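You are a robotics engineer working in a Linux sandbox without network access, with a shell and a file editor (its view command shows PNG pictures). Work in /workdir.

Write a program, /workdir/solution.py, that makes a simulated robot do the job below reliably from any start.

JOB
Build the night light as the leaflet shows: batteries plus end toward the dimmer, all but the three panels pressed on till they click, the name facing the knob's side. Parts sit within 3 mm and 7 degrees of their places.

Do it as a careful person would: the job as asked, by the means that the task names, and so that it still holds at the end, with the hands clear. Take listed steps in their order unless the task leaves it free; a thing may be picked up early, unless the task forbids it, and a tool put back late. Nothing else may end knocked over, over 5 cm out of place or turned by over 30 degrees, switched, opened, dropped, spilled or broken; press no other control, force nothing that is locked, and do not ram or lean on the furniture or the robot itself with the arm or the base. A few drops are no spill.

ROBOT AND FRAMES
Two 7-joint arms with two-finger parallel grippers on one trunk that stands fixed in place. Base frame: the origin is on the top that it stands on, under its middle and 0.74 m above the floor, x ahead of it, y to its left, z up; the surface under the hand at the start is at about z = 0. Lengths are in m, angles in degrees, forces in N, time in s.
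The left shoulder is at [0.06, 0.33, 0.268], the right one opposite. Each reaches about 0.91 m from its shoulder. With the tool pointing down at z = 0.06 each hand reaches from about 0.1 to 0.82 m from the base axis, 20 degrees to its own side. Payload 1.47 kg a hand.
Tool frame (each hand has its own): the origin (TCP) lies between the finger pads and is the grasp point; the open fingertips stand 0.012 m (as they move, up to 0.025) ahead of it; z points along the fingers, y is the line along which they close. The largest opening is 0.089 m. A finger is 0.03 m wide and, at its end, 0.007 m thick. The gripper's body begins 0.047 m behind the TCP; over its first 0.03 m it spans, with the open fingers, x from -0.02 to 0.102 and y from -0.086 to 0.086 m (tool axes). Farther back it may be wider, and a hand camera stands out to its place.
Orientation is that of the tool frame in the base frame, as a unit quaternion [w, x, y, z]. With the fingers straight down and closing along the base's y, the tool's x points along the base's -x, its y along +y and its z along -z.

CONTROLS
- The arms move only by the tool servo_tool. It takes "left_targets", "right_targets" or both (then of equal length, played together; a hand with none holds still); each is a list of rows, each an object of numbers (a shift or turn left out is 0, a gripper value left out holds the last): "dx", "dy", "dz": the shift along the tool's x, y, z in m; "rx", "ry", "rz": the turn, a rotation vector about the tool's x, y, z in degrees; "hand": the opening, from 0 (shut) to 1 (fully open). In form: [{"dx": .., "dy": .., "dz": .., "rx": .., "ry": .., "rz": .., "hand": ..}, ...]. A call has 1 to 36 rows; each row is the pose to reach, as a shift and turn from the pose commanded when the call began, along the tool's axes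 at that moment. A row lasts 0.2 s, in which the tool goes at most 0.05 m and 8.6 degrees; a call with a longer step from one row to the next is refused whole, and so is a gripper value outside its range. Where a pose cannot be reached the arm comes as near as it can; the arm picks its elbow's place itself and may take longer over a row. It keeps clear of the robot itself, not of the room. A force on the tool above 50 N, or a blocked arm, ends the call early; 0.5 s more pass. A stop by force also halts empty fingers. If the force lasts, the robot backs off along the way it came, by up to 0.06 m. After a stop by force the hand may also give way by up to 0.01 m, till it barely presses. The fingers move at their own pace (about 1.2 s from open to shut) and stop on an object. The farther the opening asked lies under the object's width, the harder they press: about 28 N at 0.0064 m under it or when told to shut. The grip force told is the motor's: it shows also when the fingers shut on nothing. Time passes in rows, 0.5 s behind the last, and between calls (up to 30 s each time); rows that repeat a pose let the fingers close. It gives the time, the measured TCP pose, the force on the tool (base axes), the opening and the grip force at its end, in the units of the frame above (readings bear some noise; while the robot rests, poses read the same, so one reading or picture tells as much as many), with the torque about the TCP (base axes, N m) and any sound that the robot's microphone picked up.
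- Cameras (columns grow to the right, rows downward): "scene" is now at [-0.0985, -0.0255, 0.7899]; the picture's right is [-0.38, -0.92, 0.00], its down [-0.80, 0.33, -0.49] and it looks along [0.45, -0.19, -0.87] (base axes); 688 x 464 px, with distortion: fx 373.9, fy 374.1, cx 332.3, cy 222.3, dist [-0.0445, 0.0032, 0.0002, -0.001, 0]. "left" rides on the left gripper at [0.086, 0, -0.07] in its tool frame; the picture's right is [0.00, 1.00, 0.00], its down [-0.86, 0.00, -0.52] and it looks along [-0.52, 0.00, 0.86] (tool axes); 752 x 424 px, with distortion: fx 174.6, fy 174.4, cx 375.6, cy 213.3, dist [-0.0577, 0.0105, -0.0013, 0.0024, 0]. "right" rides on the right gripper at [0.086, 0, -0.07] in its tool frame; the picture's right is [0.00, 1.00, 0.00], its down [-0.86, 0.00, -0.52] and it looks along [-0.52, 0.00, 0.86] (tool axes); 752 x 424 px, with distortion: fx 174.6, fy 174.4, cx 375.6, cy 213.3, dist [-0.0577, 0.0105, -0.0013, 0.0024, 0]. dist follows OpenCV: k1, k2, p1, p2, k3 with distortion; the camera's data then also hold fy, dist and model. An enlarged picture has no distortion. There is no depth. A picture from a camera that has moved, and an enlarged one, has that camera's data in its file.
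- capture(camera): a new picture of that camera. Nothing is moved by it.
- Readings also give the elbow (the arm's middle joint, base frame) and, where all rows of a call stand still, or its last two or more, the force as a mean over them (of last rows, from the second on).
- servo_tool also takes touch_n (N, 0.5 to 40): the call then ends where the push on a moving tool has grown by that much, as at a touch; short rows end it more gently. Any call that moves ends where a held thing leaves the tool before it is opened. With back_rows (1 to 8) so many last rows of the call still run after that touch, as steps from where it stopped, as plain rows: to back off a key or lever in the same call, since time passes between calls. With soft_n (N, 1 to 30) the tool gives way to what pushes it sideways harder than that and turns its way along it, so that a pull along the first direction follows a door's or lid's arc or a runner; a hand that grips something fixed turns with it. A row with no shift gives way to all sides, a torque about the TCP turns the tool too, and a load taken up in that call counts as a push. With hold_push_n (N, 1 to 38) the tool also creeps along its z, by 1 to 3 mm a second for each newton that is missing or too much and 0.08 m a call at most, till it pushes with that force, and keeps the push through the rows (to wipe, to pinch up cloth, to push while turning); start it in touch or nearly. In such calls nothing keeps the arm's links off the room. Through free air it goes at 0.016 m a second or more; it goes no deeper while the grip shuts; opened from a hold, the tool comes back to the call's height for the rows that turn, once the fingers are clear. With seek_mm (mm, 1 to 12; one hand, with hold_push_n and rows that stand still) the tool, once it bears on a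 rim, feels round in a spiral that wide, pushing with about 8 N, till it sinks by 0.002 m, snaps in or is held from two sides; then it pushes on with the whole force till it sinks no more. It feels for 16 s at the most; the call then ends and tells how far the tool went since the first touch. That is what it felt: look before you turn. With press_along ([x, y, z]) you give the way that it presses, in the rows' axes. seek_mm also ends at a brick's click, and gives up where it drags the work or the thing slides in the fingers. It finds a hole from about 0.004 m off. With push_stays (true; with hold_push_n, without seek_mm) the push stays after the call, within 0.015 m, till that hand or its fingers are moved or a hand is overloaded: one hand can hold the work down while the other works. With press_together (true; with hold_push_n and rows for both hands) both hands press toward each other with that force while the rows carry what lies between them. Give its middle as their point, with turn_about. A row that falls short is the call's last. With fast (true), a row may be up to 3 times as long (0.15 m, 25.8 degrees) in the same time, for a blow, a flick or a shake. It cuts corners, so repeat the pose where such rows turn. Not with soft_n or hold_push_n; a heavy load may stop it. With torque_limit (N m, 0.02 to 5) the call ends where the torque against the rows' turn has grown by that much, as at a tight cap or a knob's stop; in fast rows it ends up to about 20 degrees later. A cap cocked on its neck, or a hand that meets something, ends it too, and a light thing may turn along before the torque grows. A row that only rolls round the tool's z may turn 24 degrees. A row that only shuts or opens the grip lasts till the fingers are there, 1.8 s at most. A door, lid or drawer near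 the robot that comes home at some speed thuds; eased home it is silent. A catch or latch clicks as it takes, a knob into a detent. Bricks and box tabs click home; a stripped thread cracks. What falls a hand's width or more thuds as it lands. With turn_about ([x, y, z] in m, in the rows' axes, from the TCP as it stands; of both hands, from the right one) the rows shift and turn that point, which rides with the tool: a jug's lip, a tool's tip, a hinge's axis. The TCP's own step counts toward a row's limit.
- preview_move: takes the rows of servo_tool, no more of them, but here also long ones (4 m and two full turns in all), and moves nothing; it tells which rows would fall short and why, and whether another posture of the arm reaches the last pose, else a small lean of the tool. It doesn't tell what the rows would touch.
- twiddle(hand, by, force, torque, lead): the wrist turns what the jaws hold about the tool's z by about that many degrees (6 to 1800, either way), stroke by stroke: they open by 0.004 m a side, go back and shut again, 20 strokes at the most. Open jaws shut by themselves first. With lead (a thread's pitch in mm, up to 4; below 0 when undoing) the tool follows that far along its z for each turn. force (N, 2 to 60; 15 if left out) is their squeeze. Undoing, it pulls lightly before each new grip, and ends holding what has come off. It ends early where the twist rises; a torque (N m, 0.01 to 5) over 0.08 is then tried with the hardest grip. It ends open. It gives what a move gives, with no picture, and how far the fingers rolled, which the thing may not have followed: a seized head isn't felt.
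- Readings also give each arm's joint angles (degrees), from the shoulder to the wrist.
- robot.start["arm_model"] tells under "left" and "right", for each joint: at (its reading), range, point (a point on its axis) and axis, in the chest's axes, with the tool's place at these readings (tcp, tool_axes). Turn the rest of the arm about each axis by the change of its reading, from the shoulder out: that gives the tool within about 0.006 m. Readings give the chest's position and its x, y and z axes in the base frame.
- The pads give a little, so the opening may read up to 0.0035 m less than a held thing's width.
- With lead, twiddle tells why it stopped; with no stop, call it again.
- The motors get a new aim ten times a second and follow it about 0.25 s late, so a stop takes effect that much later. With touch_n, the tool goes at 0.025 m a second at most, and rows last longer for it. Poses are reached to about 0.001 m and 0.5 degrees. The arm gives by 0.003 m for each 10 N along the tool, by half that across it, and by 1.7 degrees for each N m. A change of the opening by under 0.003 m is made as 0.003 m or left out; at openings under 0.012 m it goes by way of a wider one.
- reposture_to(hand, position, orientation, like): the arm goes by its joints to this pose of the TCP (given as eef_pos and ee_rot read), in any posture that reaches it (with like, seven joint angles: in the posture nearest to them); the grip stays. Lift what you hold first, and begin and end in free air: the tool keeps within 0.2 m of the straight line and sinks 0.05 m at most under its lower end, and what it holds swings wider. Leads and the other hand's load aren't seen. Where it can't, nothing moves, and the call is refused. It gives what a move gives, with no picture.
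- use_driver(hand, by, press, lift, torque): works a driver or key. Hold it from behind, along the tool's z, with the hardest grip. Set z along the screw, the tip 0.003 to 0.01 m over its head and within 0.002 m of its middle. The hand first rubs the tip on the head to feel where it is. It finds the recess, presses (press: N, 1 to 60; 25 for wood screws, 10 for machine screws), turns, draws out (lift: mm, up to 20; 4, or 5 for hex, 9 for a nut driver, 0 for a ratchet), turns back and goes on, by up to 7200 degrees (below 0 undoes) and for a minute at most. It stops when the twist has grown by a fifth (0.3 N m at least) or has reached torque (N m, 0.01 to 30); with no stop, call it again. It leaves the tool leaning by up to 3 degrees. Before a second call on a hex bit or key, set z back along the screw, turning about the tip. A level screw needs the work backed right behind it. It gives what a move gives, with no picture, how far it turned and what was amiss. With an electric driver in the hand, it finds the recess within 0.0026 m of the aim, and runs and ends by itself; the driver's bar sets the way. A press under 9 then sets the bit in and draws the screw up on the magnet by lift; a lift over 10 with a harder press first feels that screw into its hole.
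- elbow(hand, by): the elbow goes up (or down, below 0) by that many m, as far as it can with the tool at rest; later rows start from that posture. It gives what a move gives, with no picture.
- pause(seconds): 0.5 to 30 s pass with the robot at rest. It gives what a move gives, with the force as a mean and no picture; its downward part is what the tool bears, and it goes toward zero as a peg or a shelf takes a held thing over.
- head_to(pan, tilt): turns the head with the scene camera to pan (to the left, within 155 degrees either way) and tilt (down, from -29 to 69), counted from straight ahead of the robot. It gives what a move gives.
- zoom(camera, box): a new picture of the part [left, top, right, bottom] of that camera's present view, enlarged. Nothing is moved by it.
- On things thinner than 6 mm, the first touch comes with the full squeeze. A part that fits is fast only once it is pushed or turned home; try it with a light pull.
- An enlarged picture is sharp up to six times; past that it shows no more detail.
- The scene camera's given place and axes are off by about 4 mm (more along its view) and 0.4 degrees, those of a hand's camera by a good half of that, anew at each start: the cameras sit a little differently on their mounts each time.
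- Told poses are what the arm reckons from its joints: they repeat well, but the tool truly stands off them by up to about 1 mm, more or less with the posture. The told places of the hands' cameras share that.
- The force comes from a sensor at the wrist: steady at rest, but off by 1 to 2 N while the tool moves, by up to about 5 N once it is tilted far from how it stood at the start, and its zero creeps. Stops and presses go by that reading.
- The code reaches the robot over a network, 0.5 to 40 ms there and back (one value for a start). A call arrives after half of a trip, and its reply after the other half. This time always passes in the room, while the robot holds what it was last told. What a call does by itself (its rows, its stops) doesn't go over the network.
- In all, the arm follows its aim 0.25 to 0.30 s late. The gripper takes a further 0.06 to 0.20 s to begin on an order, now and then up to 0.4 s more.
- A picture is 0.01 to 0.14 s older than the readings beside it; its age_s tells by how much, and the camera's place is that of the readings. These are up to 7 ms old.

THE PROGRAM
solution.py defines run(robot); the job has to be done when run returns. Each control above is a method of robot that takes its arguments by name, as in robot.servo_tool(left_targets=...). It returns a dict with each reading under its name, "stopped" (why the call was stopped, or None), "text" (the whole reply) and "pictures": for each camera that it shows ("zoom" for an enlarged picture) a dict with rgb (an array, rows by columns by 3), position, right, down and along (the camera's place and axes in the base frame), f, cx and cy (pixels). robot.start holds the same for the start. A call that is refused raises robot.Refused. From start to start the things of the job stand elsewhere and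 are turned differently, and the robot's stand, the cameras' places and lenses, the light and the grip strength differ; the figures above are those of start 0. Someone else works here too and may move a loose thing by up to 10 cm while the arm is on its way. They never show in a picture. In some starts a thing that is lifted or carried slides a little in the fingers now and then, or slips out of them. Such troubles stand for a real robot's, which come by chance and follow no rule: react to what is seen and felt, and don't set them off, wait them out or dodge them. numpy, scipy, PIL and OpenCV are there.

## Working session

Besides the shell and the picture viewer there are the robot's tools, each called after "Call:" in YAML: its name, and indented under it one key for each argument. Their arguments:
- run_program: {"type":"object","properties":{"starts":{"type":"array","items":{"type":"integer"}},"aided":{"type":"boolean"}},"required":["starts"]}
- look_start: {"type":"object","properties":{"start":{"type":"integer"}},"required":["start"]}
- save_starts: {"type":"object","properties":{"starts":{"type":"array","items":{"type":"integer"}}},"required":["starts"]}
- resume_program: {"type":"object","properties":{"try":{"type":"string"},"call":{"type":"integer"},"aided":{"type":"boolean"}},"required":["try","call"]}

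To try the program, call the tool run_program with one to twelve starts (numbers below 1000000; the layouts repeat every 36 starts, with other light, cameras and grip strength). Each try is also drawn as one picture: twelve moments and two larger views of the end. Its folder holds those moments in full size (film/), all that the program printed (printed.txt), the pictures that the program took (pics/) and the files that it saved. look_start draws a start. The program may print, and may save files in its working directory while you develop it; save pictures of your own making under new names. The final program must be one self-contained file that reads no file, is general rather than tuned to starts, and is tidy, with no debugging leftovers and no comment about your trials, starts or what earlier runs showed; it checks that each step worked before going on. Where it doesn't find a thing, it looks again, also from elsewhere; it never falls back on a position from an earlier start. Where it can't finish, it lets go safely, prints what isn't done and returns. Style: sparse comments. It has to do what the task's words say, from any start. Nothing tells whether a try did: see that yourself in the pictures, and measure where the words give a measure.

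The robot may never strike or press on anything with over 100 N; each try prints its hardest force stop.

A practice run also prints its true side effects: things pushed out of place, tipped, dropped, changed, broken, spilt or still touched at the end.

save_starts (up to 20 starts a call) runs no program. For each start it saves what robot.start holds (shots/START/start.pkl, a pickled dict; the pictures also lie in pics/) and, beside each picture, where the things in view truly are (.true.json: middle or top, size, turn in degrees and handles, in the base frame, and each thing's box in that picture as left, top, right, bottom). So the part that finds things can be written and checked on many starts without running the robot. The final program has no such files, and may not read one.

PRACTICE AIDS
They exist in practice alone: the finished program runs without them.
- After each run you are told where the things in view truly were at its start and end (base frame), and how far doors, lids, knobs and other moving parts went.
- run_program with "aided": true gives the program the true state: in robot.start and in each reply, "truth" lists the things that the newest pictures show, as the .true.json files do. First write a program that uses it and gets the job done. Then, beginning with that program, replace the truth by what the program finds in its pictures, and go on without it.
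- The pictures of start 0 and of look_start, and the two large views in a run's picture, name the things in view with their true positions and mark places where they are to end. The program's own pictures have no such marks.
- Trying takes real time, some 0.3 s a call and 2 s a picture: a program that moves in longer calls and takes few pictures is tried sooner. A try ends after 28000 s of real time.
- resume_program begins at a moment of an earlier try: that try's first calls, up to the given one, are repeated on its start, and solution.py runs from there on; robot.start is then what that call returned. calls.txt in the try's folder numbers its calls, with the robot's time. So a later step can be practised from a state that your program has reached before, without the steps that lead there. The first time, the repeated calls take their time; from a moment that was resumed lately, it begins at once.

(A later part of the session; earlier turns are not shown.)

```bash
cd /workdir && cat src/i_plans.py
```

```text
# ---------------------------------------------------------------- choosing grasps

# In mm: width between the pads, openings to come and to let go with, height of the fingertips on the part,
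# how far over its seat it first meets the night light, and how far at most it rests if it went in right.
Handling = namedtuple("Handling", "width entry release tips meets rests")
HANDLING = {
    **dict.fromkeys(CELLS, Handling(14, 26, 20, 4, 9.5, 8)), "strip": Handling(14, 28, 19, 7.7, 5.5, 3.4),
    "cover": Handling(58, 76, 70, 18, 5, 2.9), "knob": Handling(21, 36, 29, 4, 7, 5.3),
    "star": Handling(4, 20, 14, 51, 12, 7), "name": Handling(4, 20, 14, 78, 12, 7), "moon": Handling(4, 20, 14, 52, 12, 7),
}
# In mm: how high up a fallen panel can be taken by its edges, and its width there.
EDGE_HOLDS = {"star": ((44, 28), (6, 18)), "moon": ((59, 45.7), (6, 26)), "name": ((78, 71.4), (55, 71.4), (6, 50))}
# Pinches across a fallen panel's head: its height, its width, the turn, and how far past its middle the finger reaches.
PINCHES = {"star": [(56, 47, *pinch) for pinch in ((0, 22), (72, 31), (-72, 31), (36, 15), (-36, 15))],
           "moon": [(59.1, 45.7, spin, 13 + abs(spin) / 5) for spin in (20, -20, 40, -40)], "name": []}
# The way round that a battery is taken slantwise, how far past its middle, and its width there.
CELL_HOLDS = ((0, 0, 49.5), (180, 0, 49.5), (90, 0, 14), (-90, 0, 14), (90, -12, 14), (-90, -12, 14))
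# The pose is the tool's in the part's frame. Only a final grasp will do for bringing the part into its seat.
Grasp = namedtuple("Grasp", "cost pose width entry release final")
Put = namedtuple("Put", "merit column twin")
Plan = namedtuple("Plan", "merit grasp column")


def top_grasps(name):
    part = HANDLING[name]
    offsets = {"strip": (0, 25, -25, 50, -50), "cover": (0, 30, -30, 60, -60)}.get(name, (0,))
    tilts = (0, 15, -15, 30, -30, 45, -45, 55, -55)[:1 if name in CELLS else 9 if name in PANELS else 5]
    rolls = (0, 12, -12, 24, -24) if name in CELLS else (0,)
    yaws = range(0, 360, 30) if name == "knob" else (0, 180)
    for offset, yaw, tilt, roll in itertools.product(offsets, yaws, tilts, rolls):
        tips = part.tips + (13 * np.sin(np.radians(abs(tilt))) if name in ("strip", "knob") else 9 * (abs(tilt) > 30))
        axis = 7 if name in CELLS else tips
        pivot = pointing_down((offset * MM, 0, axis * MM), yaw) @ frame(rotation=turn("y", tilt) @ turn("x", roll))
        cost = (abs(offset) / 15 + abs(tilt) / (2 if name == "strip" else 5) + abs(roll) / 4) * MM
        tool = pivot @ frame((0, 0, (axis - tips) * MM - tip_lead(part.width * MM)))
        # A camera that comes close over the cover would see nothing of the base.
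        blind = name == "cover" and np.all(np.abs(apply(tool, (0.086, 0, -0.07))) < (0.13, 1, 0.07))
        yield Grasp(cost, tool, *np.multiply(part[:3], MM), not blind)


def sparing_grasps():
    """Shallow and off-centre grasps of a battery that is hemmed in: by its sides, or by its ends."""
    sides = [((x, 0, z), yaw, 14) for x in (0, 14, -14, 28, -28) for z in (3, 6) for yaw in (0, 180)]
    ends = [((0.3, y, z), yaw, 49.5) for y in (0, 11, -11) for z in (5, 10) for yaw in (90, -90)]
    for tips, yaw, width in sides + ends:
        tool = pointing_down(np.multiply(tips, MM), yaw) @ frame((0, 0, -tip_lead(width * MM)))
        cost = 20 + tips[2] / 2 + np.hypot(*tips[:2]) / 8
        yield Grasp(cost * MM, tool, *np.array([width, width + 12, width + 7]) * MM, False)


def corner_holds(name):
    """Where the corner of a finger may go: a frame whose x is gripped, the tilt from its z to its y,
    how deep and how high in it, the width there (all in mm), and whether that is a final grasp."""
    if name == "knob":
        for yaw, tilt in itertools.product(range(0, 360, 30), (45, 35, 55, 135, 125)):
            reach = 1 + 29 * np.sin(np.radians(tilt))
            yield flat(0, 0, 0, yaw), tilt, 10.3, reach if tilt < 90 else 17 - reach, 21.3, tilt < 90
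    elif name in CELLS:
        for tilt, (yaw, depth, width) in itertools.product((45, 30, 55), CELL_HOLDS):
            across, up, _ = turn("z", tilt) @ (28.6, 0, 0)
            yield flat(0, 0, 0, yaw), tilt, depth + across, 2 + up, width, False
    elif name in PANELS:
        # A finger that slants only a little would ride over the star's lower points.
        tilts = (45, 35, 55, 90) if name == "star" else (45, 35, 55, 70, 90)
        for yaw, tilt, (height, width) in itertools.product((0, 180), tilts, EDGE_HOLDS[name]):
            yield flat(0, 0, 0, yaw), tilt, 2.2, height, width, height > 12
        for yaw, (head, width, spin, height) in itertools.product((0, 180), PINCHES[name]):
            yield flat(0, 0, head * MM, yaw) @ frame(rotation=turn("y", spin)), 90, 2.2, height, width, False
    elif name in PLAIN:
        middle, half = BULK[name][0]
        for end, side, tilt, height in itertools.product((90, -90), range(0, 360, 90), (45, 35, 55, 90), (20, 50)):
            spin = turn("y", end) @ turn("z", side)
            width, thickness, _ = 2 * half @ np.abs(spin) / MM
            yield middle @ frame(rotation=spin), tilt, min(20, thickness - 1.5) - thickness / 2, height, width, False


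def corner_grasps(name):
    """Slanted grasps, by the fingers' corners, with which a quarter turn stands a lying part up."""
    for (place, tilt, depth, height, width, final), camera_side in itertools.product(corner_holds(name), (1, -1)):
        spin = turn("x", -tilt) @ turn("z", -90 * camera_side) @ DOWN
        corner = (14.3 * MM * (-camera_side if tilt <= 90 else camera_side), 0, tip_lead(width * MM) - 0.9 * MM)
        tool = place @ frame(np.array([0, -depth, height]) * MM, spin) @ frame(np.negative(corner))
        cost = 20 + abs(tilt % 90.1 - 45) / 8 + 4 * (not final) + 2 * (name in PLAIN and height > 20) + 4 * (name in CELLS)
        yield Grasp(cost * MM, tool, *np.array([width, width + 12, width + 7]) * MM, final)


@functools.cache
def grasps(name):
    """All ways to hold a part, cheapest first; each also with jaws that open less, for a tight place."""
    wide = [*top_grasps(name), *(sparing_grasps() if name in CELLS else ()), *corner_grasps(name)]
    tight = [grasp._replace(cost=grasp.cost + 5 * MM, entry=grasp.width + 6 * MM,
                            release=min(grasp.release, grasp.width + 6 * MM)) for grasp in wide]
    return sorted(wide + tight, key=lambda grasp: grasp.cost)


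def fingertips(opening):
    outside = opening / 2 + 0.007
    return np.array(list(itertools.product((-0.0143, 0.0143), (-outside, outside), [tip_lead(opening) - 0.9 * MM])))


def twins(name, pose):
    """The poses in which a part looks and works the same."""
    if name in CELLS:
        return [pose @ LYING @ flat(0, 0, 0, roll) @ inv(LYING) for roll in range(-24, 25, 12)]
    return [pose @ flat(0, 0, 0, yaw) for yaw in range(0, 360, {"knob": 30, "strip": 180}.get(name, 360))]


def stage_of(name, pose):
    return int(np.argmax([max(pose[2, :3] @ rest[2, :3] for rest in rests) for rests in RESTS[name]]))


def best_of(options):
    return max(filter(None, options), key=lambda option: option[0], default=None)


class Planner:
    MIDDLE = (0.3, 0.0)

    def __init__(self, room):
        self.room, self.shoves = room, []

    def column(self, name, pose, hand, grasp, loaded):
        """The way down to take a part in that pose with that grasp or, if loaded, to put it there; or None."""
        tool = pose @ grasp.pose
        if tool[2, 2] > -0.55 or abs(tool[2, 1]) > 0.65:
            return None
        holder, seated = holder_of(name, pose), self.room.is_seated(name, pose)
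        opening = grasp.release if loaded else grasp.entry
        tips = apply(tool, np.vstack([fingertips(opening), fingertips(grasp.width)]))
        if tips[:, 2].min() < (pose[2, 3] if holder else 0) - 1.5 * MM or seated and not grasp.final:
            return None
        touching = [thing for thing in self.room.built if thing != "knob"] if seated else [holder]
        height = CELL_HEIGHT - pose[2, 3] if loaded and name in CELLS else self.room.climb(name, pose)
        shut = finger_balls(grasp.width)
        with self.room.without(name):
            if name in CELLS and box_gaps(apply(tool, shut[None, :, :3]), shut[:, 3], self.room.boxes(touching))[0] < -1.5 * MM:
                return None
            return self.room.column(hand, tool, height, opening, (name, inv(grasp.pose)), touching)

    def picks(self, name, pose):
        """A function that gives, and remembers, the column for taking the part with a hand and its nth grasp."""
        return functools.cache(lambda hand, n: self.column(name, pose, hand, grasps(name)[n], loaded=False))

    def to_put(self, name, hand, grasp, pose):
        """The best column for putting the part there with level jaws, and the twin pose that goes with it.
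        A panel held by its edges may go in either way round; the name is then turned afterwards."""
        turned = [pose @ flat(0, 0, 0, 180)] if name in PANELS and grasp.width > 0.01 and pose[2, 2] > 0.9 else []
        options = []
        for twin in twins(name, pose) + turned:
            column = abs((twin @ grasp.pose)[2, 1]) < 0.1 and self.column(name, twin, hand, grasp, loaded=True)
            detour = 0.012 * (name == "name" and twin[:3, 1] @ pose[:3, 1] < 0)
            options.append(column and Put(column.merit - detour, column, inv(pose) @ twin))
        return best_of(options)

    def to_carry(self, name, picks, goal, enough=ENOUGH_ROOM - 0.005):
        best = None
        for n, grasp in enumerate(grasps(name)):
            if best and best.merit > enough - grasp.cost:
                break
            for hand in HANDS:
                pick = picks(hand, n)
                put = pick and (not best or pick.merit - grasp.cost > best.merit) and self.to_put(name, hand, grasp, goal)
                best = best_of([best, put and Plan(min(pick.merit, put.merit) - grasp.cost, grasp, pick)])
        return best

    def room_round(self, name, poses):
        """How far a part in each of those poses is from all else; below 0, how much of it runs into something."""
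        balls = balls_round(name)
        centres = np.vstack([apply(pose, balls[:, :3]) for pose in poses])
        with self.room.without(name):
            gaps = box_gaps(centres[:, None], balls[0, 3], self.room.boxes()).reshape(len(poses), -1)
        return np.maximum(gaps.min(1), 0) + np.minimum(gaps, 0).sum(1) / np.sqrt(len(balls))

    def free_places(self, name, stage):
        """Free places for a part on the table, the roomiest first."""
        for rest in RESTS[name][stage]:
            spots = np.array([flat(x, y, 0, yaw) for x in np.arange(0.2, 0.46, 0.04)
                              for y in np.arange(-0.42, 0.3, 0.04) for yaw in range(0, 360, 30)])
            gaps = self.room_round(name, spots @ rest)
            merits = np.minimum(gaps, 0.06) - 0.05 * np.linalg.norm(spots[:, :2, 3] - self.MIDDLE, axis=1)
            yield from (spots[i] @ rest for i in np.argsort(-merits)[:280:7] if gaps[i] > 0.015)

    def stopovers(self, name, start, reaches):
        """The free places that reaches accepts and from which the part can be carried to its seat, or a stage nearer."""
        direct = filter(reaches, self.free_places(name, 0))
        for _ in range(8):
            plans = [(self.to_carry(name, self.picks(name, place), self.room.seat(name)), place)
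                     for place in itertools.islice(direct, 6)]
            plans = sorted((pair for pair in plans if pair[0]), key=lambda pair: -pair[0].merit)
            yield from (place for _, place in plans)
        for stage in range(1, stage_of(name, start) + 1):
            for place in filter(reaches, self.free_places(name, stage)):
                picks = self.picks(name, place)
                if any(self.to_carry(name, picks, goal, -1) for goal in self.free_places(name, stage - 1)):
                    yield place

    def to_fetch(self, name):
        """A plan to carry the part to its seat, or else to a stopover."""
        start = self.room.poses[name]
        carry = functools.partial(self.to_carry, name, self.picks(name, start))
        stopovers = self.stopovers(name, start, lambda place: carry(place, -1))
        return carry(self.room.seat(name)) or next(map(carry, stopovers), None)

    def to_shove(self, name):
        """For a part that is hemmed in: the column over it, the tool's pose on it and a step into the open; or None."""
        pose = self.room.poses[name]
        middle, centres = middle_of(name, pose), apply(pose, balls_round(name)[:, :3])
        lengths = [0.024] if name in ROUND else [0.05, 0.018]
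        steps = np.array([length * turn("z", yaw)[:, 0] for length in lengths for yaw in range(0, 360, 30)])
        merits = sum(self.room_round(name, [frame(share * step) @ pose for step in steps]) for share in (0.3, 1))
        merits -= 0.3 * np.linalg.norm((middle + steps)[:, :2] - self.MIDDLE, axis=1)
        for place, step in self.shoves:
            merits -= 0.02 * (np.linalg.norm(place - middle) < 0.012) * (unit(steps) @ unit(step)).clip(0) ** 3
        points = [middle, *centres[np.argsort(np.linalg.norm(centres - middle, axis=1))][3:20:4]]
        tops = [point + (1 - first_hit(point + UP, -UP[None], [(SOLIDS[name], pose)])[1].clip(0, 2)) * UP for point in points]
        steps = steps[np.argsort(-merits)[:3]]
        for step, top, tilt, yaw, hand in itertools.product(steps, tops, (0, 30), range(0, 360, 30), HANDS):
            tool = pointing_down(top, yaw) @ frame(rotation=turn("y", tilt)) @ frame((0, 0, -tip_lead(0)))
            with self.room.without(name):
                start, end = (self.room.column(hand, at, 0.11, 0.0, touching=[None]) for at in (tool, frame(step) @ tool))
            if start and end:
                self.shoves.append((middle, step))
                return start, tool, step
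        return None

    def to_make_room(self):
        """For a bare base that stands against the robot's feet: a plan to take it by its sides, and a step away; or None."""
        base, (middle, half) = self.room.poses["base"], BULK["cover"][0]
        feet = np.vstack([MAST_BALLS[0], *(self.room.standing(hand)[0] for hand in HANDS)])
        steps = [0.02 * turn("z", yaw)[:, 0] for yaw in range(0, 360, 15)]
        moved = [frame(step) @ base for step in steps]
        gap, *gaps = (box_gaps(feet[None, :, :3], feet[:, 3], [(pose @ middle, half)])[0] for pose in [base, *moved])
        gaps = np.minimum(gaps, self.room_round("base", moved))
        if self.room.built != ["base"] or gap > min(0.012, gaps.max() - 0.004):
            return None
        step, plans = steps[gaps.argmax()], []
        for grasp, hand in itertools.product((grasp for grasp in top_grasps("cover") if grasp.pose[2, 2] < -0.99), HANDS):
            grasp = grasp._replace(pose=raised(grasp.pose, (2 - HANDLING["cover"].tips) * MM))
            start, end = (self.room.column(hand, pose @ grasp.pose, TRAVEL_HEIGHT, grasp.entry, touching=["base"])
                          for pose in (base, frame(step) @ base))
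            plans.append(start and end and Plan(min(start.merit, end.merit) - grasp.cost, grasp, start))
        return best_of(plans) and (best_of(plans), step)

    def to_straighten(self, name):
        """A plan for bringing the open jaws down round a panel that leans in its slot."""
        plans = []
        for grasp, hand in itertools.product((grasp._replace(entry=0.03) for grasp in top_grasps(name)), HANDS):
            column = self.column(name, self.room.seat(name), hand, grasp, loaded=False)
            plans.append(column and Plan(column.merit - grasp.cost, grasp, column))
        return best_of(plans)

    def to_press(self, name):
        """A plan for pressing on the part's top with the shut fingertips."""
        top, seat, best = 2 * BULK[name][0][1][2], self.room.seat(name), None
        for roll in (0, 12, -12, 24, -24):
            cost = abs(roll) / 3 * MM
            if best and best.merit > ENOUGH_ROOM - 0.005 - cost:
                break
            for yaw, hand in itertools.product(range(0, 360, 30 if name in ("knob", "cover") else 180), HANDS):
                edge = pointing_down((0, 0, top), yaw) @ frame(rotation=turn("x", roll))
                tool = edge @ frame((0, -0.006 * np.sign(roll), -tip_lead(0)))
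                column = self.room.column(hand, seat @ tool, self.room.climb(name, seat) - top, 0.0, touching=self.room.built)
                best = best_of([best, column and Plan(column.merit - cost, Grasp(cost, tool, 0, 0, 0, True), column)])
        return best
```

```bash
cd /workdir && cat src/k_job.py
```

```text
# ---------------------------------------------------------------- the job

GIVE = 0.5 * MM
# Where a hand may look from: x, y toward its own side, and the way that its camera faces.
VANTAGES = ((0.3, 0.56, 180), (0.3, 0.08, 180), (0.3, 0.4, 0), (0.28, 0.05, 0), (0.36, 0.3, 180))
# The ball in which a hand would hide much of the table from the scene camera.
BEFORE_CAMERA = (0.02, 0, 0.6, 0.08)


def nudges(crosswise):
    """In mm along and across the base: where a part is tried in turn, spread out along the base or else across it."""
    spots = itertools.product(1.2 * np.arange(-4, 5), 0.8 * np.arange(-6, 7))
    return sorted(spots, key=lambda xy: 2.5 * abs(xy[0]) + abs(xy[1]) if crosswise else abs(xy[0]) + 1.2 * xy[1] ** 2)


class Job:
    def __init__(self, robot):
        self.body = Body(robot)
        self.room, self.eyes = self.body.room, Eyes(self.body)
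        self.finder, self.planner = Finder(self.eyes), Planner(self.room)
        self.hand = self.column = self.grasp = self.origin = None
        self.clicks = self.tries = self.misses = self.slides = 0

    # ---- getting about

    def park(self, hand, *also):
        balls = np.vstack([self.room.standing(other(hand)), *also])
        self.body.travel(hand, self.room.rest_for(hand, balls)[0])

    def go(self, column):
        """Takes a hand to the top of its column, with the other arm out of the way."""
        hand, partner = column.hand, other(column.hand)
        if not self.room.load[hand]:
            self.body.grip(hand, min(column.opening, self.room.opening[hand]))
        rest, gap = self.room.rest_for(partner, np.vstack([column.balls, self.room.standing(hand)]))
        if gap < LEAST_ROOM or self.room.way(partner, rest) is None:
            rest = self.room.rest_for(partner, column.balls)[0]
            self.park(hand, self.room.swept(partner, rest, self.room.opening[partner], self.room.load[partner]))
        self.body.travel(partner, rest)
        self.body.travel(hand, column.posture)
        self.column = column

    def guarded(self, hand, target):
        if self.body.slide(hand, target, touch=7):
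            raise Trouble(f"the {hand} hand met something")

    def step_aside(self, hand, name, reaches=(0.085, 0.06), low=0.0):
        """Moves sideways for a better view of a thing, where the hand can also go lower; returns the step and that depth."""
        tool, points = self.body.tool[hand], apply(self.room.poses[name], balls_round(name)[:, :3])
        options = [(self.eyes.sight(hand, tool, points) / 2 - 0.2, np.zeros(3), 0.0)]
        for depth, reach, yaw in itertools.product({low, low / 2, 0.0}, reaches, range(0, 360, 45)):
            step = reach * turn("z", yaw) @ unit(tool[:3, 1] * (1, 1, 0))
            stops = [frame(step) @ tool, frame(step - depth * UP) @ tool]
            sight, gap = min(self.eyes.sight(hand, stop, points) for stop in stops), self.room.straight(hand, *stops)
            cost = 0.2 * np.sin(np.radians(yaw)) ** 2 + 3 * abs(reach - reaches[0]) + 3 * (low - depth)
            options.append(gap > LEAST_ROOM and (min(sight, 0.7) + 2 * min(gap, ENOUGH_ROOM) - cost, step, depth))
        _, step, depth = best_of(options)
        if step.any():
            self.guarded(hand, frame(step) @ tool)
        return step, depth

    def rise(self, hand):
        """Straight up to the travel height, and clear of what stands near."""
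        balls = self.room.standing(hand)[len(self.room.arms[hand].ball_link):]
        height = CELL_HEIGHT if self.room.carries_cell(hand) else self.room.travel_height(self.body.tool[hand][:3, 3])
        height -= np.min(balls[:, 2] - balls[:, 3])
        if height > 0.008:
            self.body.nudge(hand, height * UP)

    def bear_down(self, hand, aim, force, depth, till_click=False):
        """Lowers the tool in steps, by depth at most, till it pushes with force, and eases off again.
        Returns how far over aim it got, or None if it met nothing."""
        start, zero, clicks = self.body.tool[hand][2, 3], self.body.force[hand], self.body.clicks
        # The arm gives askew, so a straight push has to be aimed a little toward its shoulder.
        inward = unit((self.room.arms[hand].shoulder - self.body.tool[hand][:3, 3]) * (1, 1, 0))
        foot = self.room.load[hand][1][:, 3] if self.room.load[hand] else (0, 0, 0, 1)
        strain, felt = np.zeros(3), np.zeros(3)
        for _ in range(50):
            if felt[2] < 2:
                step, strain = -2.2 * MM * UP, np.zeros(3)
            else:
                step = min(force + 1.5 - felt[2], 7) * GIVE * (0.4 * inward - UP)
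            if np.linalg.norm(felt) < 1.3:
                step[:2] += 0.7 * (aim - self.body.tool[hand])[:2] @ foot
            elif np.linalg.norm(felt[:2]) > 1.2:
                step[:2] += GIVE / 2 * felt[:2]
            self.body.nudge(hand, step)
            strain, felt = strain + step, self.body.force[hand] - zero
            log('     down', np.round((self.body.tool[hand] - aim)[:3, 3] @ levelled(aim, 0)[:3, :3] * 1e3, 1), np.round(felt @ levelled(aim, 0)[:3, :3], 1), self.body.clicks, level=1.5)
            if felt[2] >= force or start - self.body.tool[hand][2, 3] > depth or till_click and self.body.clicks > clicks:
                break
        height = self.body.tool[hand][2, 3] - aim[2, 3]
        log('   rests at', round(height * 1e3, 1), round(felt[2], 1))
        if felt[2] > 2:
            self.body.nudge(hand, -strain * min(1, felt[2] * GIVE / -strain[2]), step=0.006)
        return height if felt[2] > 2 else None

    # ---- finding

    def survey(self):
        views = [self.eyes.view(camera, picture) for camera, picture in self.eyes.lens.items()]
        self.room.poses["table"] = find_table(views)
        self.room.poses["leaflet"] = candidates(views, "leaflet", (0.25, 0.85, -0.6, 0.6), yaws=range(-150, -25, 2))[0][1]
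        self.finder.missing.update(THINGS)

    def search(self, needed):
        """Looks for what is missing with the scene camera, then with the hands' cameras."""
        free = [hand for hand in HANDS if not self.room.load[hand]]
        for hand in HANDS:
            self.park(hand, BEFORE_CAMERA)
        for hand in free:
            self.body.grip(hand, FULL_OPENING)
            if hand not in self.eyes.calibrated:
                self.eyes.calibrate(hand)
        if self.room.is_covered():
            self.finder.missing.discard("base")
        self.finder.take_stock(self.eyes.overview())
        for (x, y, yaw), hand in itertools.product(VANTAGES, reversed(free)):
            if not self.finder.missing & {"base", *ORDER}:
                break
            tool = pointing_down((x, y * np.sign(self.room.arms[hand].shoulder[1]), 0.27), yaw)
            column = self.room.column(hand, tool, 0, FULL_OPENING)
            if column:
                self.go(column)
                ground = apply(tool, list(itertools.product((-0.25, 0.12), (-0.25, 0.25), [0.27])))
                self.finder.take_stock([self.eyes.zoom_on(hand, ground)])
        for name in self.finder.missing & {*ORDER}:
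            self.finder.lose(name)
        if self.finder.missing & needed:
            raise Trouble(f"the {min(self.finder.missing & needed)} is not found")

    def look_round(self, middle, reach, height):
        """Views of a place from up to three sides."""
        views = []
        for side in (0, 120, 240):
            hands = sorted(HANDS, key=lambda hand: hand != (self.column and self.column.hand))
            tools = [pointing_down(middle + turn("z", yaw) @ (-back, 0, height), yaw)
                     for back in (0.05, 0.14) for yaw in (side, side + 35, side - 35)]
            columns = (self.room.column(hand, tool, 0, FULL_OPENING) for hand in hands for tool in tools)
            column = next(filter(None, columns), None)
            if column:
                self.go(column)
                self.body.grip(column.hand, FULL_OPENING)
                views.append(self.eyes.zoom_on(column.hand, middle + np.vstack([np.eye(3), -np.eye(3)]) * (reach, reach, 0.06)))
        return views

    def examine(self, name):
        """Finds out how an upset part lies. A panel may turn out to be in its slot."""
        middle = middle_of(name, self.room.poses[name])
        height = max(self.room.travel_height(middle) + 0.025, 0.21 if name in PLAIN else 0.17)
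        views = self.look_round(middle * (1, 1, 0) + 0.02 * UP, 0.1 + BULK[name][0][1].max(), height)
        if not views:
            self.finder.miss(name)
        self.finder.make_out(views, name)
        if name in PANELS and name not in self.finder.upset:
            seats = [self.room.seat(name) @ flat(0, 0, 0, yaw) for yaw in (0, 180)[:1 + (name != "name")]]
            if any(np.all(np.less(gap_between(seat, self.room.poses[name]), (3 * MM, 6.5))) for seat in seats):
                self.room.built.append(name)
                self.room.done.append(name)

    # ---- handling

    def holds(self):
        return max(self.grasp.width - 4 * MM, 1.5 * MM) < self.room.opening[self.hand] < self.grasp.width + 2.5 * MM

    def held(self):
        """The grasp as it is now."""
        return self.grasp._replace(pose=inv(self.room.load[self.hand][1]))

    def shove(self, name):
        """Drags a part that can't be taken into the open, under the shut fingertips."""
        pose = self.room.poses[name]
        way = not holder_of(name, pose) and not self.room.is_seated(name, pose) and self.planner.to_shove(name)
        if not way:
            raise Trouble(f"no hand can take the {name}")
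        column, aim, step = way
        log('plan', name, 'shove', 0, step, round(lean_of(aim)))
        self.go(column)
        self.body.grip(column.hand, 0)
        self.finder.upset.add(name)
        self.guarded(column.hand, raised(aim, 0.016))
        self.bear_down(column.hand, aim, 2, 0.024)
        self.body.nudge(column.hand, -4 * GIVE * UP)
        self.body.nudge(column.hand, step, step=0.005, touch=12)
        self.room.poses[name] = frame(step) @ pose
        self.rise(column.hand)

    def approach(self, plan):
        """Brings a hand over what it is to take, with its jaws ready."""
        hand = plan.column.hand
        self.go(plan.column)
        if hand not in self.eyes.calibrated:
            self.body.grip(hand, FULL_OPENING)
            self.eyes.calibrate(hand)
        self.body.grip(hand, plan.grasp.entry)

    def make_room(self, plan, step):
        """Slides the base away from the robot, on which the cover would catch."""
        hand, grasp = plan.column.hand, plan.grasp
        log('plan base', hand, round(plan.merit * 1e3, 1), grasp.pose[:3, 3] * 1e3, step * 1e3, 0)
        self.slides += 1
        self.approach(plan)
        self.finder.measure_anchor(self.finder.spot(hand, "base"), 2, 1)
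        for height in (0.06, 0.008, 0.0):
            self.guarded(hand, raised(self.room.poses["base"] @ grasp.pose, height))
        self.body.grip(hand, 0)
        self.body.nudge(hand, step, step=0.005, touch=12)
        self.room.note("base", levelled(self.body.tool[hand] @ inv(grasp.pose), 0))
        self.body.grip(hand, grasp.entry)
        self.rise(hand)
        self.finder.spot(hand, "base")

    def pick(self, name):
        plan = self.misses < 3 and self.planner.to_fetch(name)
        if not plan and any(self.room.barred.values()):
            self.room.unbar()
            plan = self.misses < 3 and self.planner.to_fetch(name)
        if not plan:
            self.misses = 0
            return self.shove(name)
        hand, grasp, poses = plan.column.hand, plan.grasp, self.room.poses
        log('plan', name, hand, round(plan.merit * 1e3, 1), grasp.pose[:3, 3] * 1e3, round(lean_of(grasp.pose)))
        self.hand, self.grasp, self.misses = hand, grasp, self.misses + 1
        self.approach(plan)
        if name in GAUGED or not stands(name, poses[name]):
            self.step_aside(hand, name)
        views = [self.finder.spot(hand, name)]
        pose = self.room.poses[name]
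        self.guarded(hand, raised(pose @ grasp.pose, self.room.climb(name, pose)))
        tips = np.min(apply(pose @ grasp.pose, finger_balls(grasp.entry)[:, :3])[:, 2]) - 0.004
        self.guarded(hand, raised(pose @ grasp.pose, corners_of(name, pose)[:, 2].max() + 0.018 - tips))
        views.append(self.eyes.zoom_on(hand, corners_of(name, pose, 0.008)))
        self.finder.measure_lying(views, name)
        report('near', self, name)
        pose = self.room.poses[name]
        for back in (0.012 + 0.035 * abs((pose @ grasp.pose)[2, 1]), 0.003):
            self.guarded(hand, pose @ grasp.pose @ frame((0, 0, -back)))
        # The corner of a slanted finger may just reach the table.
        if self.body.slide(hand, pose @ grasp.pose, touch=7):
            self.body.nudge(hand, 1.5 * MM * UP)
        self.body.grip(hand, 0)
        log('   grip', self.room.opening[hand])
        if not self.holds():
            self.body.grip(hand, grasp.entry)
            raise Trouble(f"the fingers missed the {name}")
        slack = untwist(inv(self.body.tool[hand]) @ pose @ grasp.pose) * (1, 0, 1, 0, 1, 0)
        self.room.load[hand] = name, twist(slack) @ inv(grasp.pose)
        self.origin, self.tries, self.misses = self.room.poses.pop(name), 0, 0
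        self.body.nudge(hand, 0.016 * UP, step=0.008)
        self.rise(hand)

    def let_go(self, pose):
        hand = self.hand
        self.room.poses[self.room.load[hand][0]], self.room.load[hand] = pose, None
        self.body.grip(hand, self.grasp.release)
        self.body.shift(hand, frame((0, 0, -0.012)), step=0.006)

    def to_put(self, place):
        return self.planner.to_put(self.room.load[self.hand][0], self.hand, self.held(), place)

    def set_down(self, places):
        """Sets the part on the first of places that it can be brought to."""
        name, hand = self.room.load[self.hand][0], self.hand
        place = next(filter(self.to_put, places), None)
        if place is None:
            self.room.unbar()
            raise Trouble(f"the {name} can be set down nowhere")
        put = self.to_put(place)
        log('set down', name, stage_of(name, place), place[:3, 3].round(3))
        target = place @ put.twin @ self.held().pose
        self.go(put.column)
        self.guarded(hand, raised(target, 0.016))
        self.bear_down(hand, target, 3, 0.024)
        self.let_go(settled(name, place @ put.twin))
        self.rise(hand)

    def look_close(self, name):
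        hand, anchor, seat = self.hand, self.room.anchor, self.room.seat(name)
        points = np.vstack([corners_of(anchor, self.room.poses[anchor], 0.004),
                            corners_of(name, self.body.tool[hand] @ self.room.load[hand][1], 0.004)])
        reach = 0.1 if name in ("cover", "strip") else 0.055
        view = self.eyes.zoom_on(hand, apply(seat, np.clip(apply(inv(seat), points), (-reach, -1, -1), (reach, 1, 1))))
        self.finder.measure_load(hand, view)
        self.finder.measure_anchor(view, 1.5, 0.3)
        report('close', self, anchor)

    def gauge(self, name, target):
        """Feels how low the part hangs in the fingers by setting it on the cover beside its seat."""
        hand, seat = self.hand, self.room.seat(name)
        spots = [(-30, 0, -1), (0, 24, -1), (19, 0, -1)] if name == "knob" else [(0, 8, 12), (0, -8, 12)]
        aims = [frame(seat[:3, :3] @ spot * MM) @ target for spot in spots]
        aim = max(aims, key=lambda aim: min(self.room.gap_at(hand, aim), 0.008))
        self.guarded(hand, raised(aim, 0.018))
        lower = self.bear_down(hand, aim, 2.5, 0.024)
        if lower is None:
            raise Trouble(f"the {name} has not met the cover")
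        tool = self.body.tool[hand]
        self.room.load[hand] = name, inv(tool) @ raised(tool @ self.room.load[hand][1], -lower)
        self.body.nudge(hand, 0.014 * UP)

    def insert(self, name, target, over):
        """Lowers the part from so far over its seat, trying round about where it meets a rim. True if it went in."""
        hand, part, seat, self.clicks = self.hand, HANDLING[name], self.room.seat(name), self.body.clicks
        # A hand that slants across the base sees badly how far off things are in that direction.
        crosswise = abs(target[:3, 2] @ seat[:3, 1]) > 0.45
        for nudge in nudges(crosswise)[:35 if name in PANELS and (crosswise or self.tries > 1) else 11]:
            aim = frame(seat[:3, :2] @ nudge * MM) @ target
            self.guarded(hand, raised(aim, over))
            height = self.bear_down(hand, aim, 6, over + (0.009 if name in PANELS else 0.004))
            if height is None:
                break
            if height < part.rests * MM or self.body.clicks > self.clicks:
                return True
            over = max(height, part.meets * MM) + 0.005
            self.body.nudge(hand, (over + 0.003 - height) * UP)
        return False

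    def place(self, name):
        """One try at bringing the held part into its seat."""
        hand, part = self.hand, HANDLING[name]
        self.finder.upright.clear()
        if self.grasp.final:
            self.finder.measure_load(hand)
        put = self.to_put(self.room.seat(name))
        if not put or self.tries >= 2 and name not in PANELS:
            return self.set_down(self.planner.stopovers(name, self.origin, self.to_put))

        def target(height=0.0):
            return raised(self.room.seat(name) @ put.twin @ self.held().pose, height)

        self.go(put.column)
        step, near = np.zeros(3), (part.meets + 24) * MM
        if name == "cover":
            step, depth = self.step_aside(hand, "base", (0.105, 0.085, 0.13), TRAVEL_HEIGHT - 0.064)
            near = self.room.climb(name, self.room.seat(name)) - depth
        self.finder.measure_anchor(self.finder.spot(hand, self.room.anchor), 2, 1)
        self.tries += 1
        self.guarded(hand, frame(step) @ target(near))
        self.look_close(name)
        if not self.holds():
            raise Trouble(f"the {name} has left the fingers")
        if name in GAUGED:
            self.gauge(name, target())
        elif step.any():
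            self.guarded(hand, frame(step) @ target(near))
        over = near if name == "cover" else (part.meets + 11) * MM
        if not self.insert(name, target(), over):
            raise Trouble(f"the {name} has not gone in")
        self.let_go(self.room.seat(name) @ put.twin)
        if name != "name" or put.twin[1, 1] > 0:
            self.room.built.append(name)
        self.tries = 0
        self.rise(hand)

    def press(self, name):
        """Presses the part home with the shut fingertips."""
        plan, rests = self.planner.to_press(name), HANDLING[name].rests * MM
        if not plan:
            raise Trouble(f"no hand reaches the {name} to press it")
        hand = plan.column.hand
        self.go(plan.column)
        self.finder.confirm(hand, [name])
        self.body.grip(hand, 0)
        aim = self.room.seat(name) @ plan.grasp.pose
        for height in (0.012, 0.003):
            self.guarded(hand, raised(aim, rests + height))
        height = self.bear_down(hand, aim, 46, rests + 0.0065, till_click=True)
        self.body.nudge(hand, 0.01 * UP)
        self.rise(hand)
        self.tries += 1
        if self.body.clicks == self.clicks:
            if self.tries < 2:
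                raise Trouble(f"the {name} has not clicked")
            if height is None or height > 2 * MM:
                self.finder.take_back(name)
                raise Trouble(f"the {name} sits askew")
            print(f"The {name} is pressed fully down, but no click was heard.")

    def straighten(self, name):
        """Stands a panel upright in its slot by narrowing the jaws round it, without gripping it."""
        plan = self.planner.to_straighten(name)
        if not plan:
            raise Trouble(f"no hand reaches the {name} to straighten it")
        hand = self.hand = plan.column.hand
        log('plan straighten', name, hand, round(plan.merit * 1e3, 1), round(lean_of(plan.grasp.pose)))
        self.approach(plan)
        self.finder.measure_anchor(self.finder.spot(hand, self.room.anchor), 2, 1)
        for height in (0.045, 0.004, 0.0):
            self.guarded(hand, raised(self.room.seat(name) @ plan.grasp.pose, height))
        for opening in (0.007, plan.grasp.entry):
            self.body.grip(hand, opening)
        self.rise(hand)

    def check_panels(self, name):
        self.step_aside(self.hand, name)
        self.finder.confirm(self.hand, [part for part in self.room.built if part in PANELS])

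    def advance(self, name):
        """Takes the next step with this part."""
        needed = {self.room.anchor, name}
        if self.finder.missing & needed:
            self.search(needed)
        elif any(self.room.load.values()):
            self.place(name)
        elif name in self.finder.upset:
            self.examine(name)
        elif self.slides < 3 and (way := self.planner.to_make_room()):
            self.make_room(*way)
        elif name not in self.room.built:
            self.pick(name)
        elif name in self.room.done:
            self.straighten(name)
            self.check_panels(name)
        else:
            if name in PANELS:
                self.check_panels(name)
            elif self.body.clicks == self.clicks:
                self.press(name)
            self.room.done.append(name)

    def recover(self):
        """Takes the hands up. A load that is gone is first looked for under the place where it left the fingers."""
        self.body.call("pause", seconds=1.5)
        if any(self.room.load.values()) and not self.holds():
            (name, load), self.room.load[self.hand] = self.room.load[self.hand], None
            self.room.poses[name] = levelled(frame(middle_of(name, self.body.tool[self.hand] @ load)), 0)
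            self.finder.upset.add(name)
        for hand in HANDS:
            with contextlib.suppress(Trouble):
                self.rise(hand)

    def give_up(self):
        """Sets down what is held: on a free place, else where it came from, else where the hand is."""
        for _ in range(3):
            if not any(self.room.load.values()):
                return
            name, load = self.room.load[self.hand]
            try:
                places = [self.planner.free_places(name, stage) for stage in (0, stage_of(name, self.origin))]
                self.set_down(itertools.chain(*places, [self.origin]))
            except Trouble:
                self.recover()
        if any(self.room.load.values()):
            self.body.nudge(self.hand, -self.body.tool[self.hand][2, 3] * UP, step=0.005, touch=4)
            self.let_go(self.body.tool[self.hand] @ load)
            self.rise(self.hand)

    def rethink(self, name):
        """Has the last posture avoided and, with empty hands, the work looked for afresh."""
        if not any(self.room.load.values()):
            self.finder.missing.update({name} & set(self.room.poses) - set(self.room.built), [self.room.anchor])
        if self.column:
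            self.room.barred[self.column.hand].append(self.column.posture)

    def fit_in(self, name):
        troubles, self.misses = [], 0
        self.room.unbar()
        for _ in range(60):
            empty = not any(self.room.load.values())
            try:
                self.advance(name)
                if name in self.room.done:
                    return True
                if empty and any(self.room.load.values()):
                    troubles = []
            except MISHAPS as trouble:
                troubles.append(str(trouble))
                print(f"Trouble: {trouble}.")
                self.recover()
                if troubles.count(str(trouble)) >= 5:
                    break
                if troubles.count(str(trouble)) >= 2:
                    self.rethink(name)
        self.give_up()
        return False

    def is_finished(self, name):
        return name in self.room.done and (name not in PANELS or name in self.finder.upright)

    def build(self):
        self.survey()
        for name in ORDER + 3 * PANELS:
            fitted = self.is_finished(name) or self.fit_in(name)
            if not fitted and name not in PANELS and not self.fit_in(name):
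                return


def run(robot):
    job = Job(robot)
    for step in (job.build, job.give_up, *(functools.partial(job.park, hand) for hand in HANDS * 2)):
        try:
            step()
        except MISHAPS as trouble:
            print(f"Trouble: {trouble}.")
    undone = [name for name in ORDER if not job.is_finished(name)]
    print(f"Not done: {', '.join(undone)}." if undone else "The night light is built.")
```

```bash
cd /workdir && cat runs/071_start14/printed.txt | head -60; ls runs/071_start14 runs/071_start14/film; cat exp/mode_panels.py exp/drop.py
```

```text
Not done: star, moon.
runs/071_start14:
calls.txt
film
film.png
log.txt
pics
printed.txt
solution.py
v0.pkl
v1.pkl
v10.pkl
v100.pkl
v101.pkl
v102.pkl
v103.pkl
v104.pkl
v105.pkl
v106.pkl
v107.pkl
v108.pkl
v109.pkl
v11.pkl
v110.pkl
v111.pkl
v112.pkl
v113.pkl
v114.pkl
v115.pkl
v116.pkl
v117.pkl
v118.pkl
v119.pkl
v12.pkl
v120.pkl
v121.pkl
v122.pkl
v123.pkl
v124.pkl
v125.pkl
v126.pkl
v127.pkl
v128.pkl
v129.pkl
v13.pkl
v130.pkl
v131.pkl
v132.pkl
v133.pkl
v134.pkl
v135.pkl
v136.pkl
v137.pkl
v138.pkl
v14.pkl
v15.pkl
v16.pkl
v17.pkl
v18.pkl
v19.pkl
v2.pkl
v20.pkl
v21.pkl
v22.pkl
v23.pkl
v24.pkl
v25.pkl
v26.pkl
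v27.pkl
v28.pkl
v29.pkl
v30.pkl
v31.pkl
v32.pkl
v33.pkl
v34.pkl
v35.pkl
v36.pkl
v37.pkl
v38.pkl
v39.pkl
v4.pkl
v40.pkl
v41.pkl
v42.pkl
v43.pkl
v44.pkl
v45.pkl
v46.pkl
v47.pkl
v48.pkl
v49.pkl
v5.pkl
v50.pkl
v51.pkl
v52.pkl
v53.pkl
v54.pkl
v55.pkl
v56.pkl
v57.pkl
v58.pkl
v59.pkl
v6.pkl
v60.pkl
v61.pkl
v62.pkl
v63.pkl
v64.pkl
v65.pkl
v66.pkl
v68.pkl
v69.pkl
v7.pkl
v70.pkl
v71.pkl
v72.pkl
v73.pkl
v74.pkl
v75.pkl
v76.pkl
v77.pkl
v78.pkl
v79.pkl
v8.pkl
v80.pkl
v81.pkl
v82.pkl
v83.pkl
v84.pkl
v85.pkl
v87.pkl
v88.pkl
v89.pkl
v9.pkl
v90.pkl
v91.pkl
v92.pkl
v93.pkl
v94.pkl
v95.pkl
v96.pkl
v97.pkl
v98.pkl

runs/071_start14/film:
00_0s.png
01_52s.png
02_89s.png
03_146s.png
04_239s.png
05_375s.png
06_512s.png
07_709s.png
08_876s.png
09_983s.png
10_1149s.png
11_1387s.png
ORDER = ("cover", "knob", *PANELS)
arm_drops(["knob", *PANELS])
def build(self):
    self.survey()
    for name in ORDER:
        if not self.fit_in(name) and name == 'cover': return
Job.build = build


# debug: lets parts fall once
RNG = np.random.default_rng()
def arm_drops(names, lift=0.55):
    DBG['drops'] = {n: 'lift' if RNG.random() < lift else 'travel' for n in names}
def _drop(body, hand):
    name = body.room.load[hand][0]; DBG['drops'].pop(name)
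    log('DROP', name, body.tool[hand][:3, 3].round(3), round(lean_of(body.tool[hand])))
    body.grip(hand, body.room.opening[hand] + 0.005); body.call('pause', seconds=0.5); body.grip(hand, 0)
    raise Trouble('left the tool')
_rise = Job.rise
def rise(self, hand):
    load = self.room.load[hand]
    if load and DBG.get('drops', {}).get(load[0]) == 'lift':
        self.body.nudge(hand, RNG.uniform(0.01, 0.11) * UP); _drop(self.body, hand)
    _rise(self, hand)
Job.rise = rise
_travel = Body.travel
def travel(self, hand, goal):
    load = self.room.load[hand]
    if load and DBG.get('drops', {}).get(load[0]) == 'travel':
        way = self.room.way(hand, goal)
        if way:
            nodes = [self.room.posture[hand], *way]; u = RNG.uniform(0.1, len(way)); i = int(u)
            for q in [*nodes[1:i + 1], nodes[i] + (u - i) * (nodes[i + 1] - nodes[i])]:
                for p in np.linspace(self.room.posture[hand], q, int(np.abs(q - self.room.posture[hand])[:6].max()) + 2)[1:]:
                    tool = self.room.arms[hand].tool_at(p)[0]; x, y, z, w = Rotation.from_matrix(tool[:3, :3]).as_quat().tolist()
                    self.call("reposture_to", hand=hand, position=tool[:3, 3].tolist(), orientation=[w, x, y, z], like=np.degrees(p).tolist())
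            _drop(self, hand)
    _travel(self, hand, goal)
Body.travel = travel
_print = lambda *a, _p=_print, **k: _p(*a, **k) if k or not str(a[0]).startswith('Trouble') else None
```

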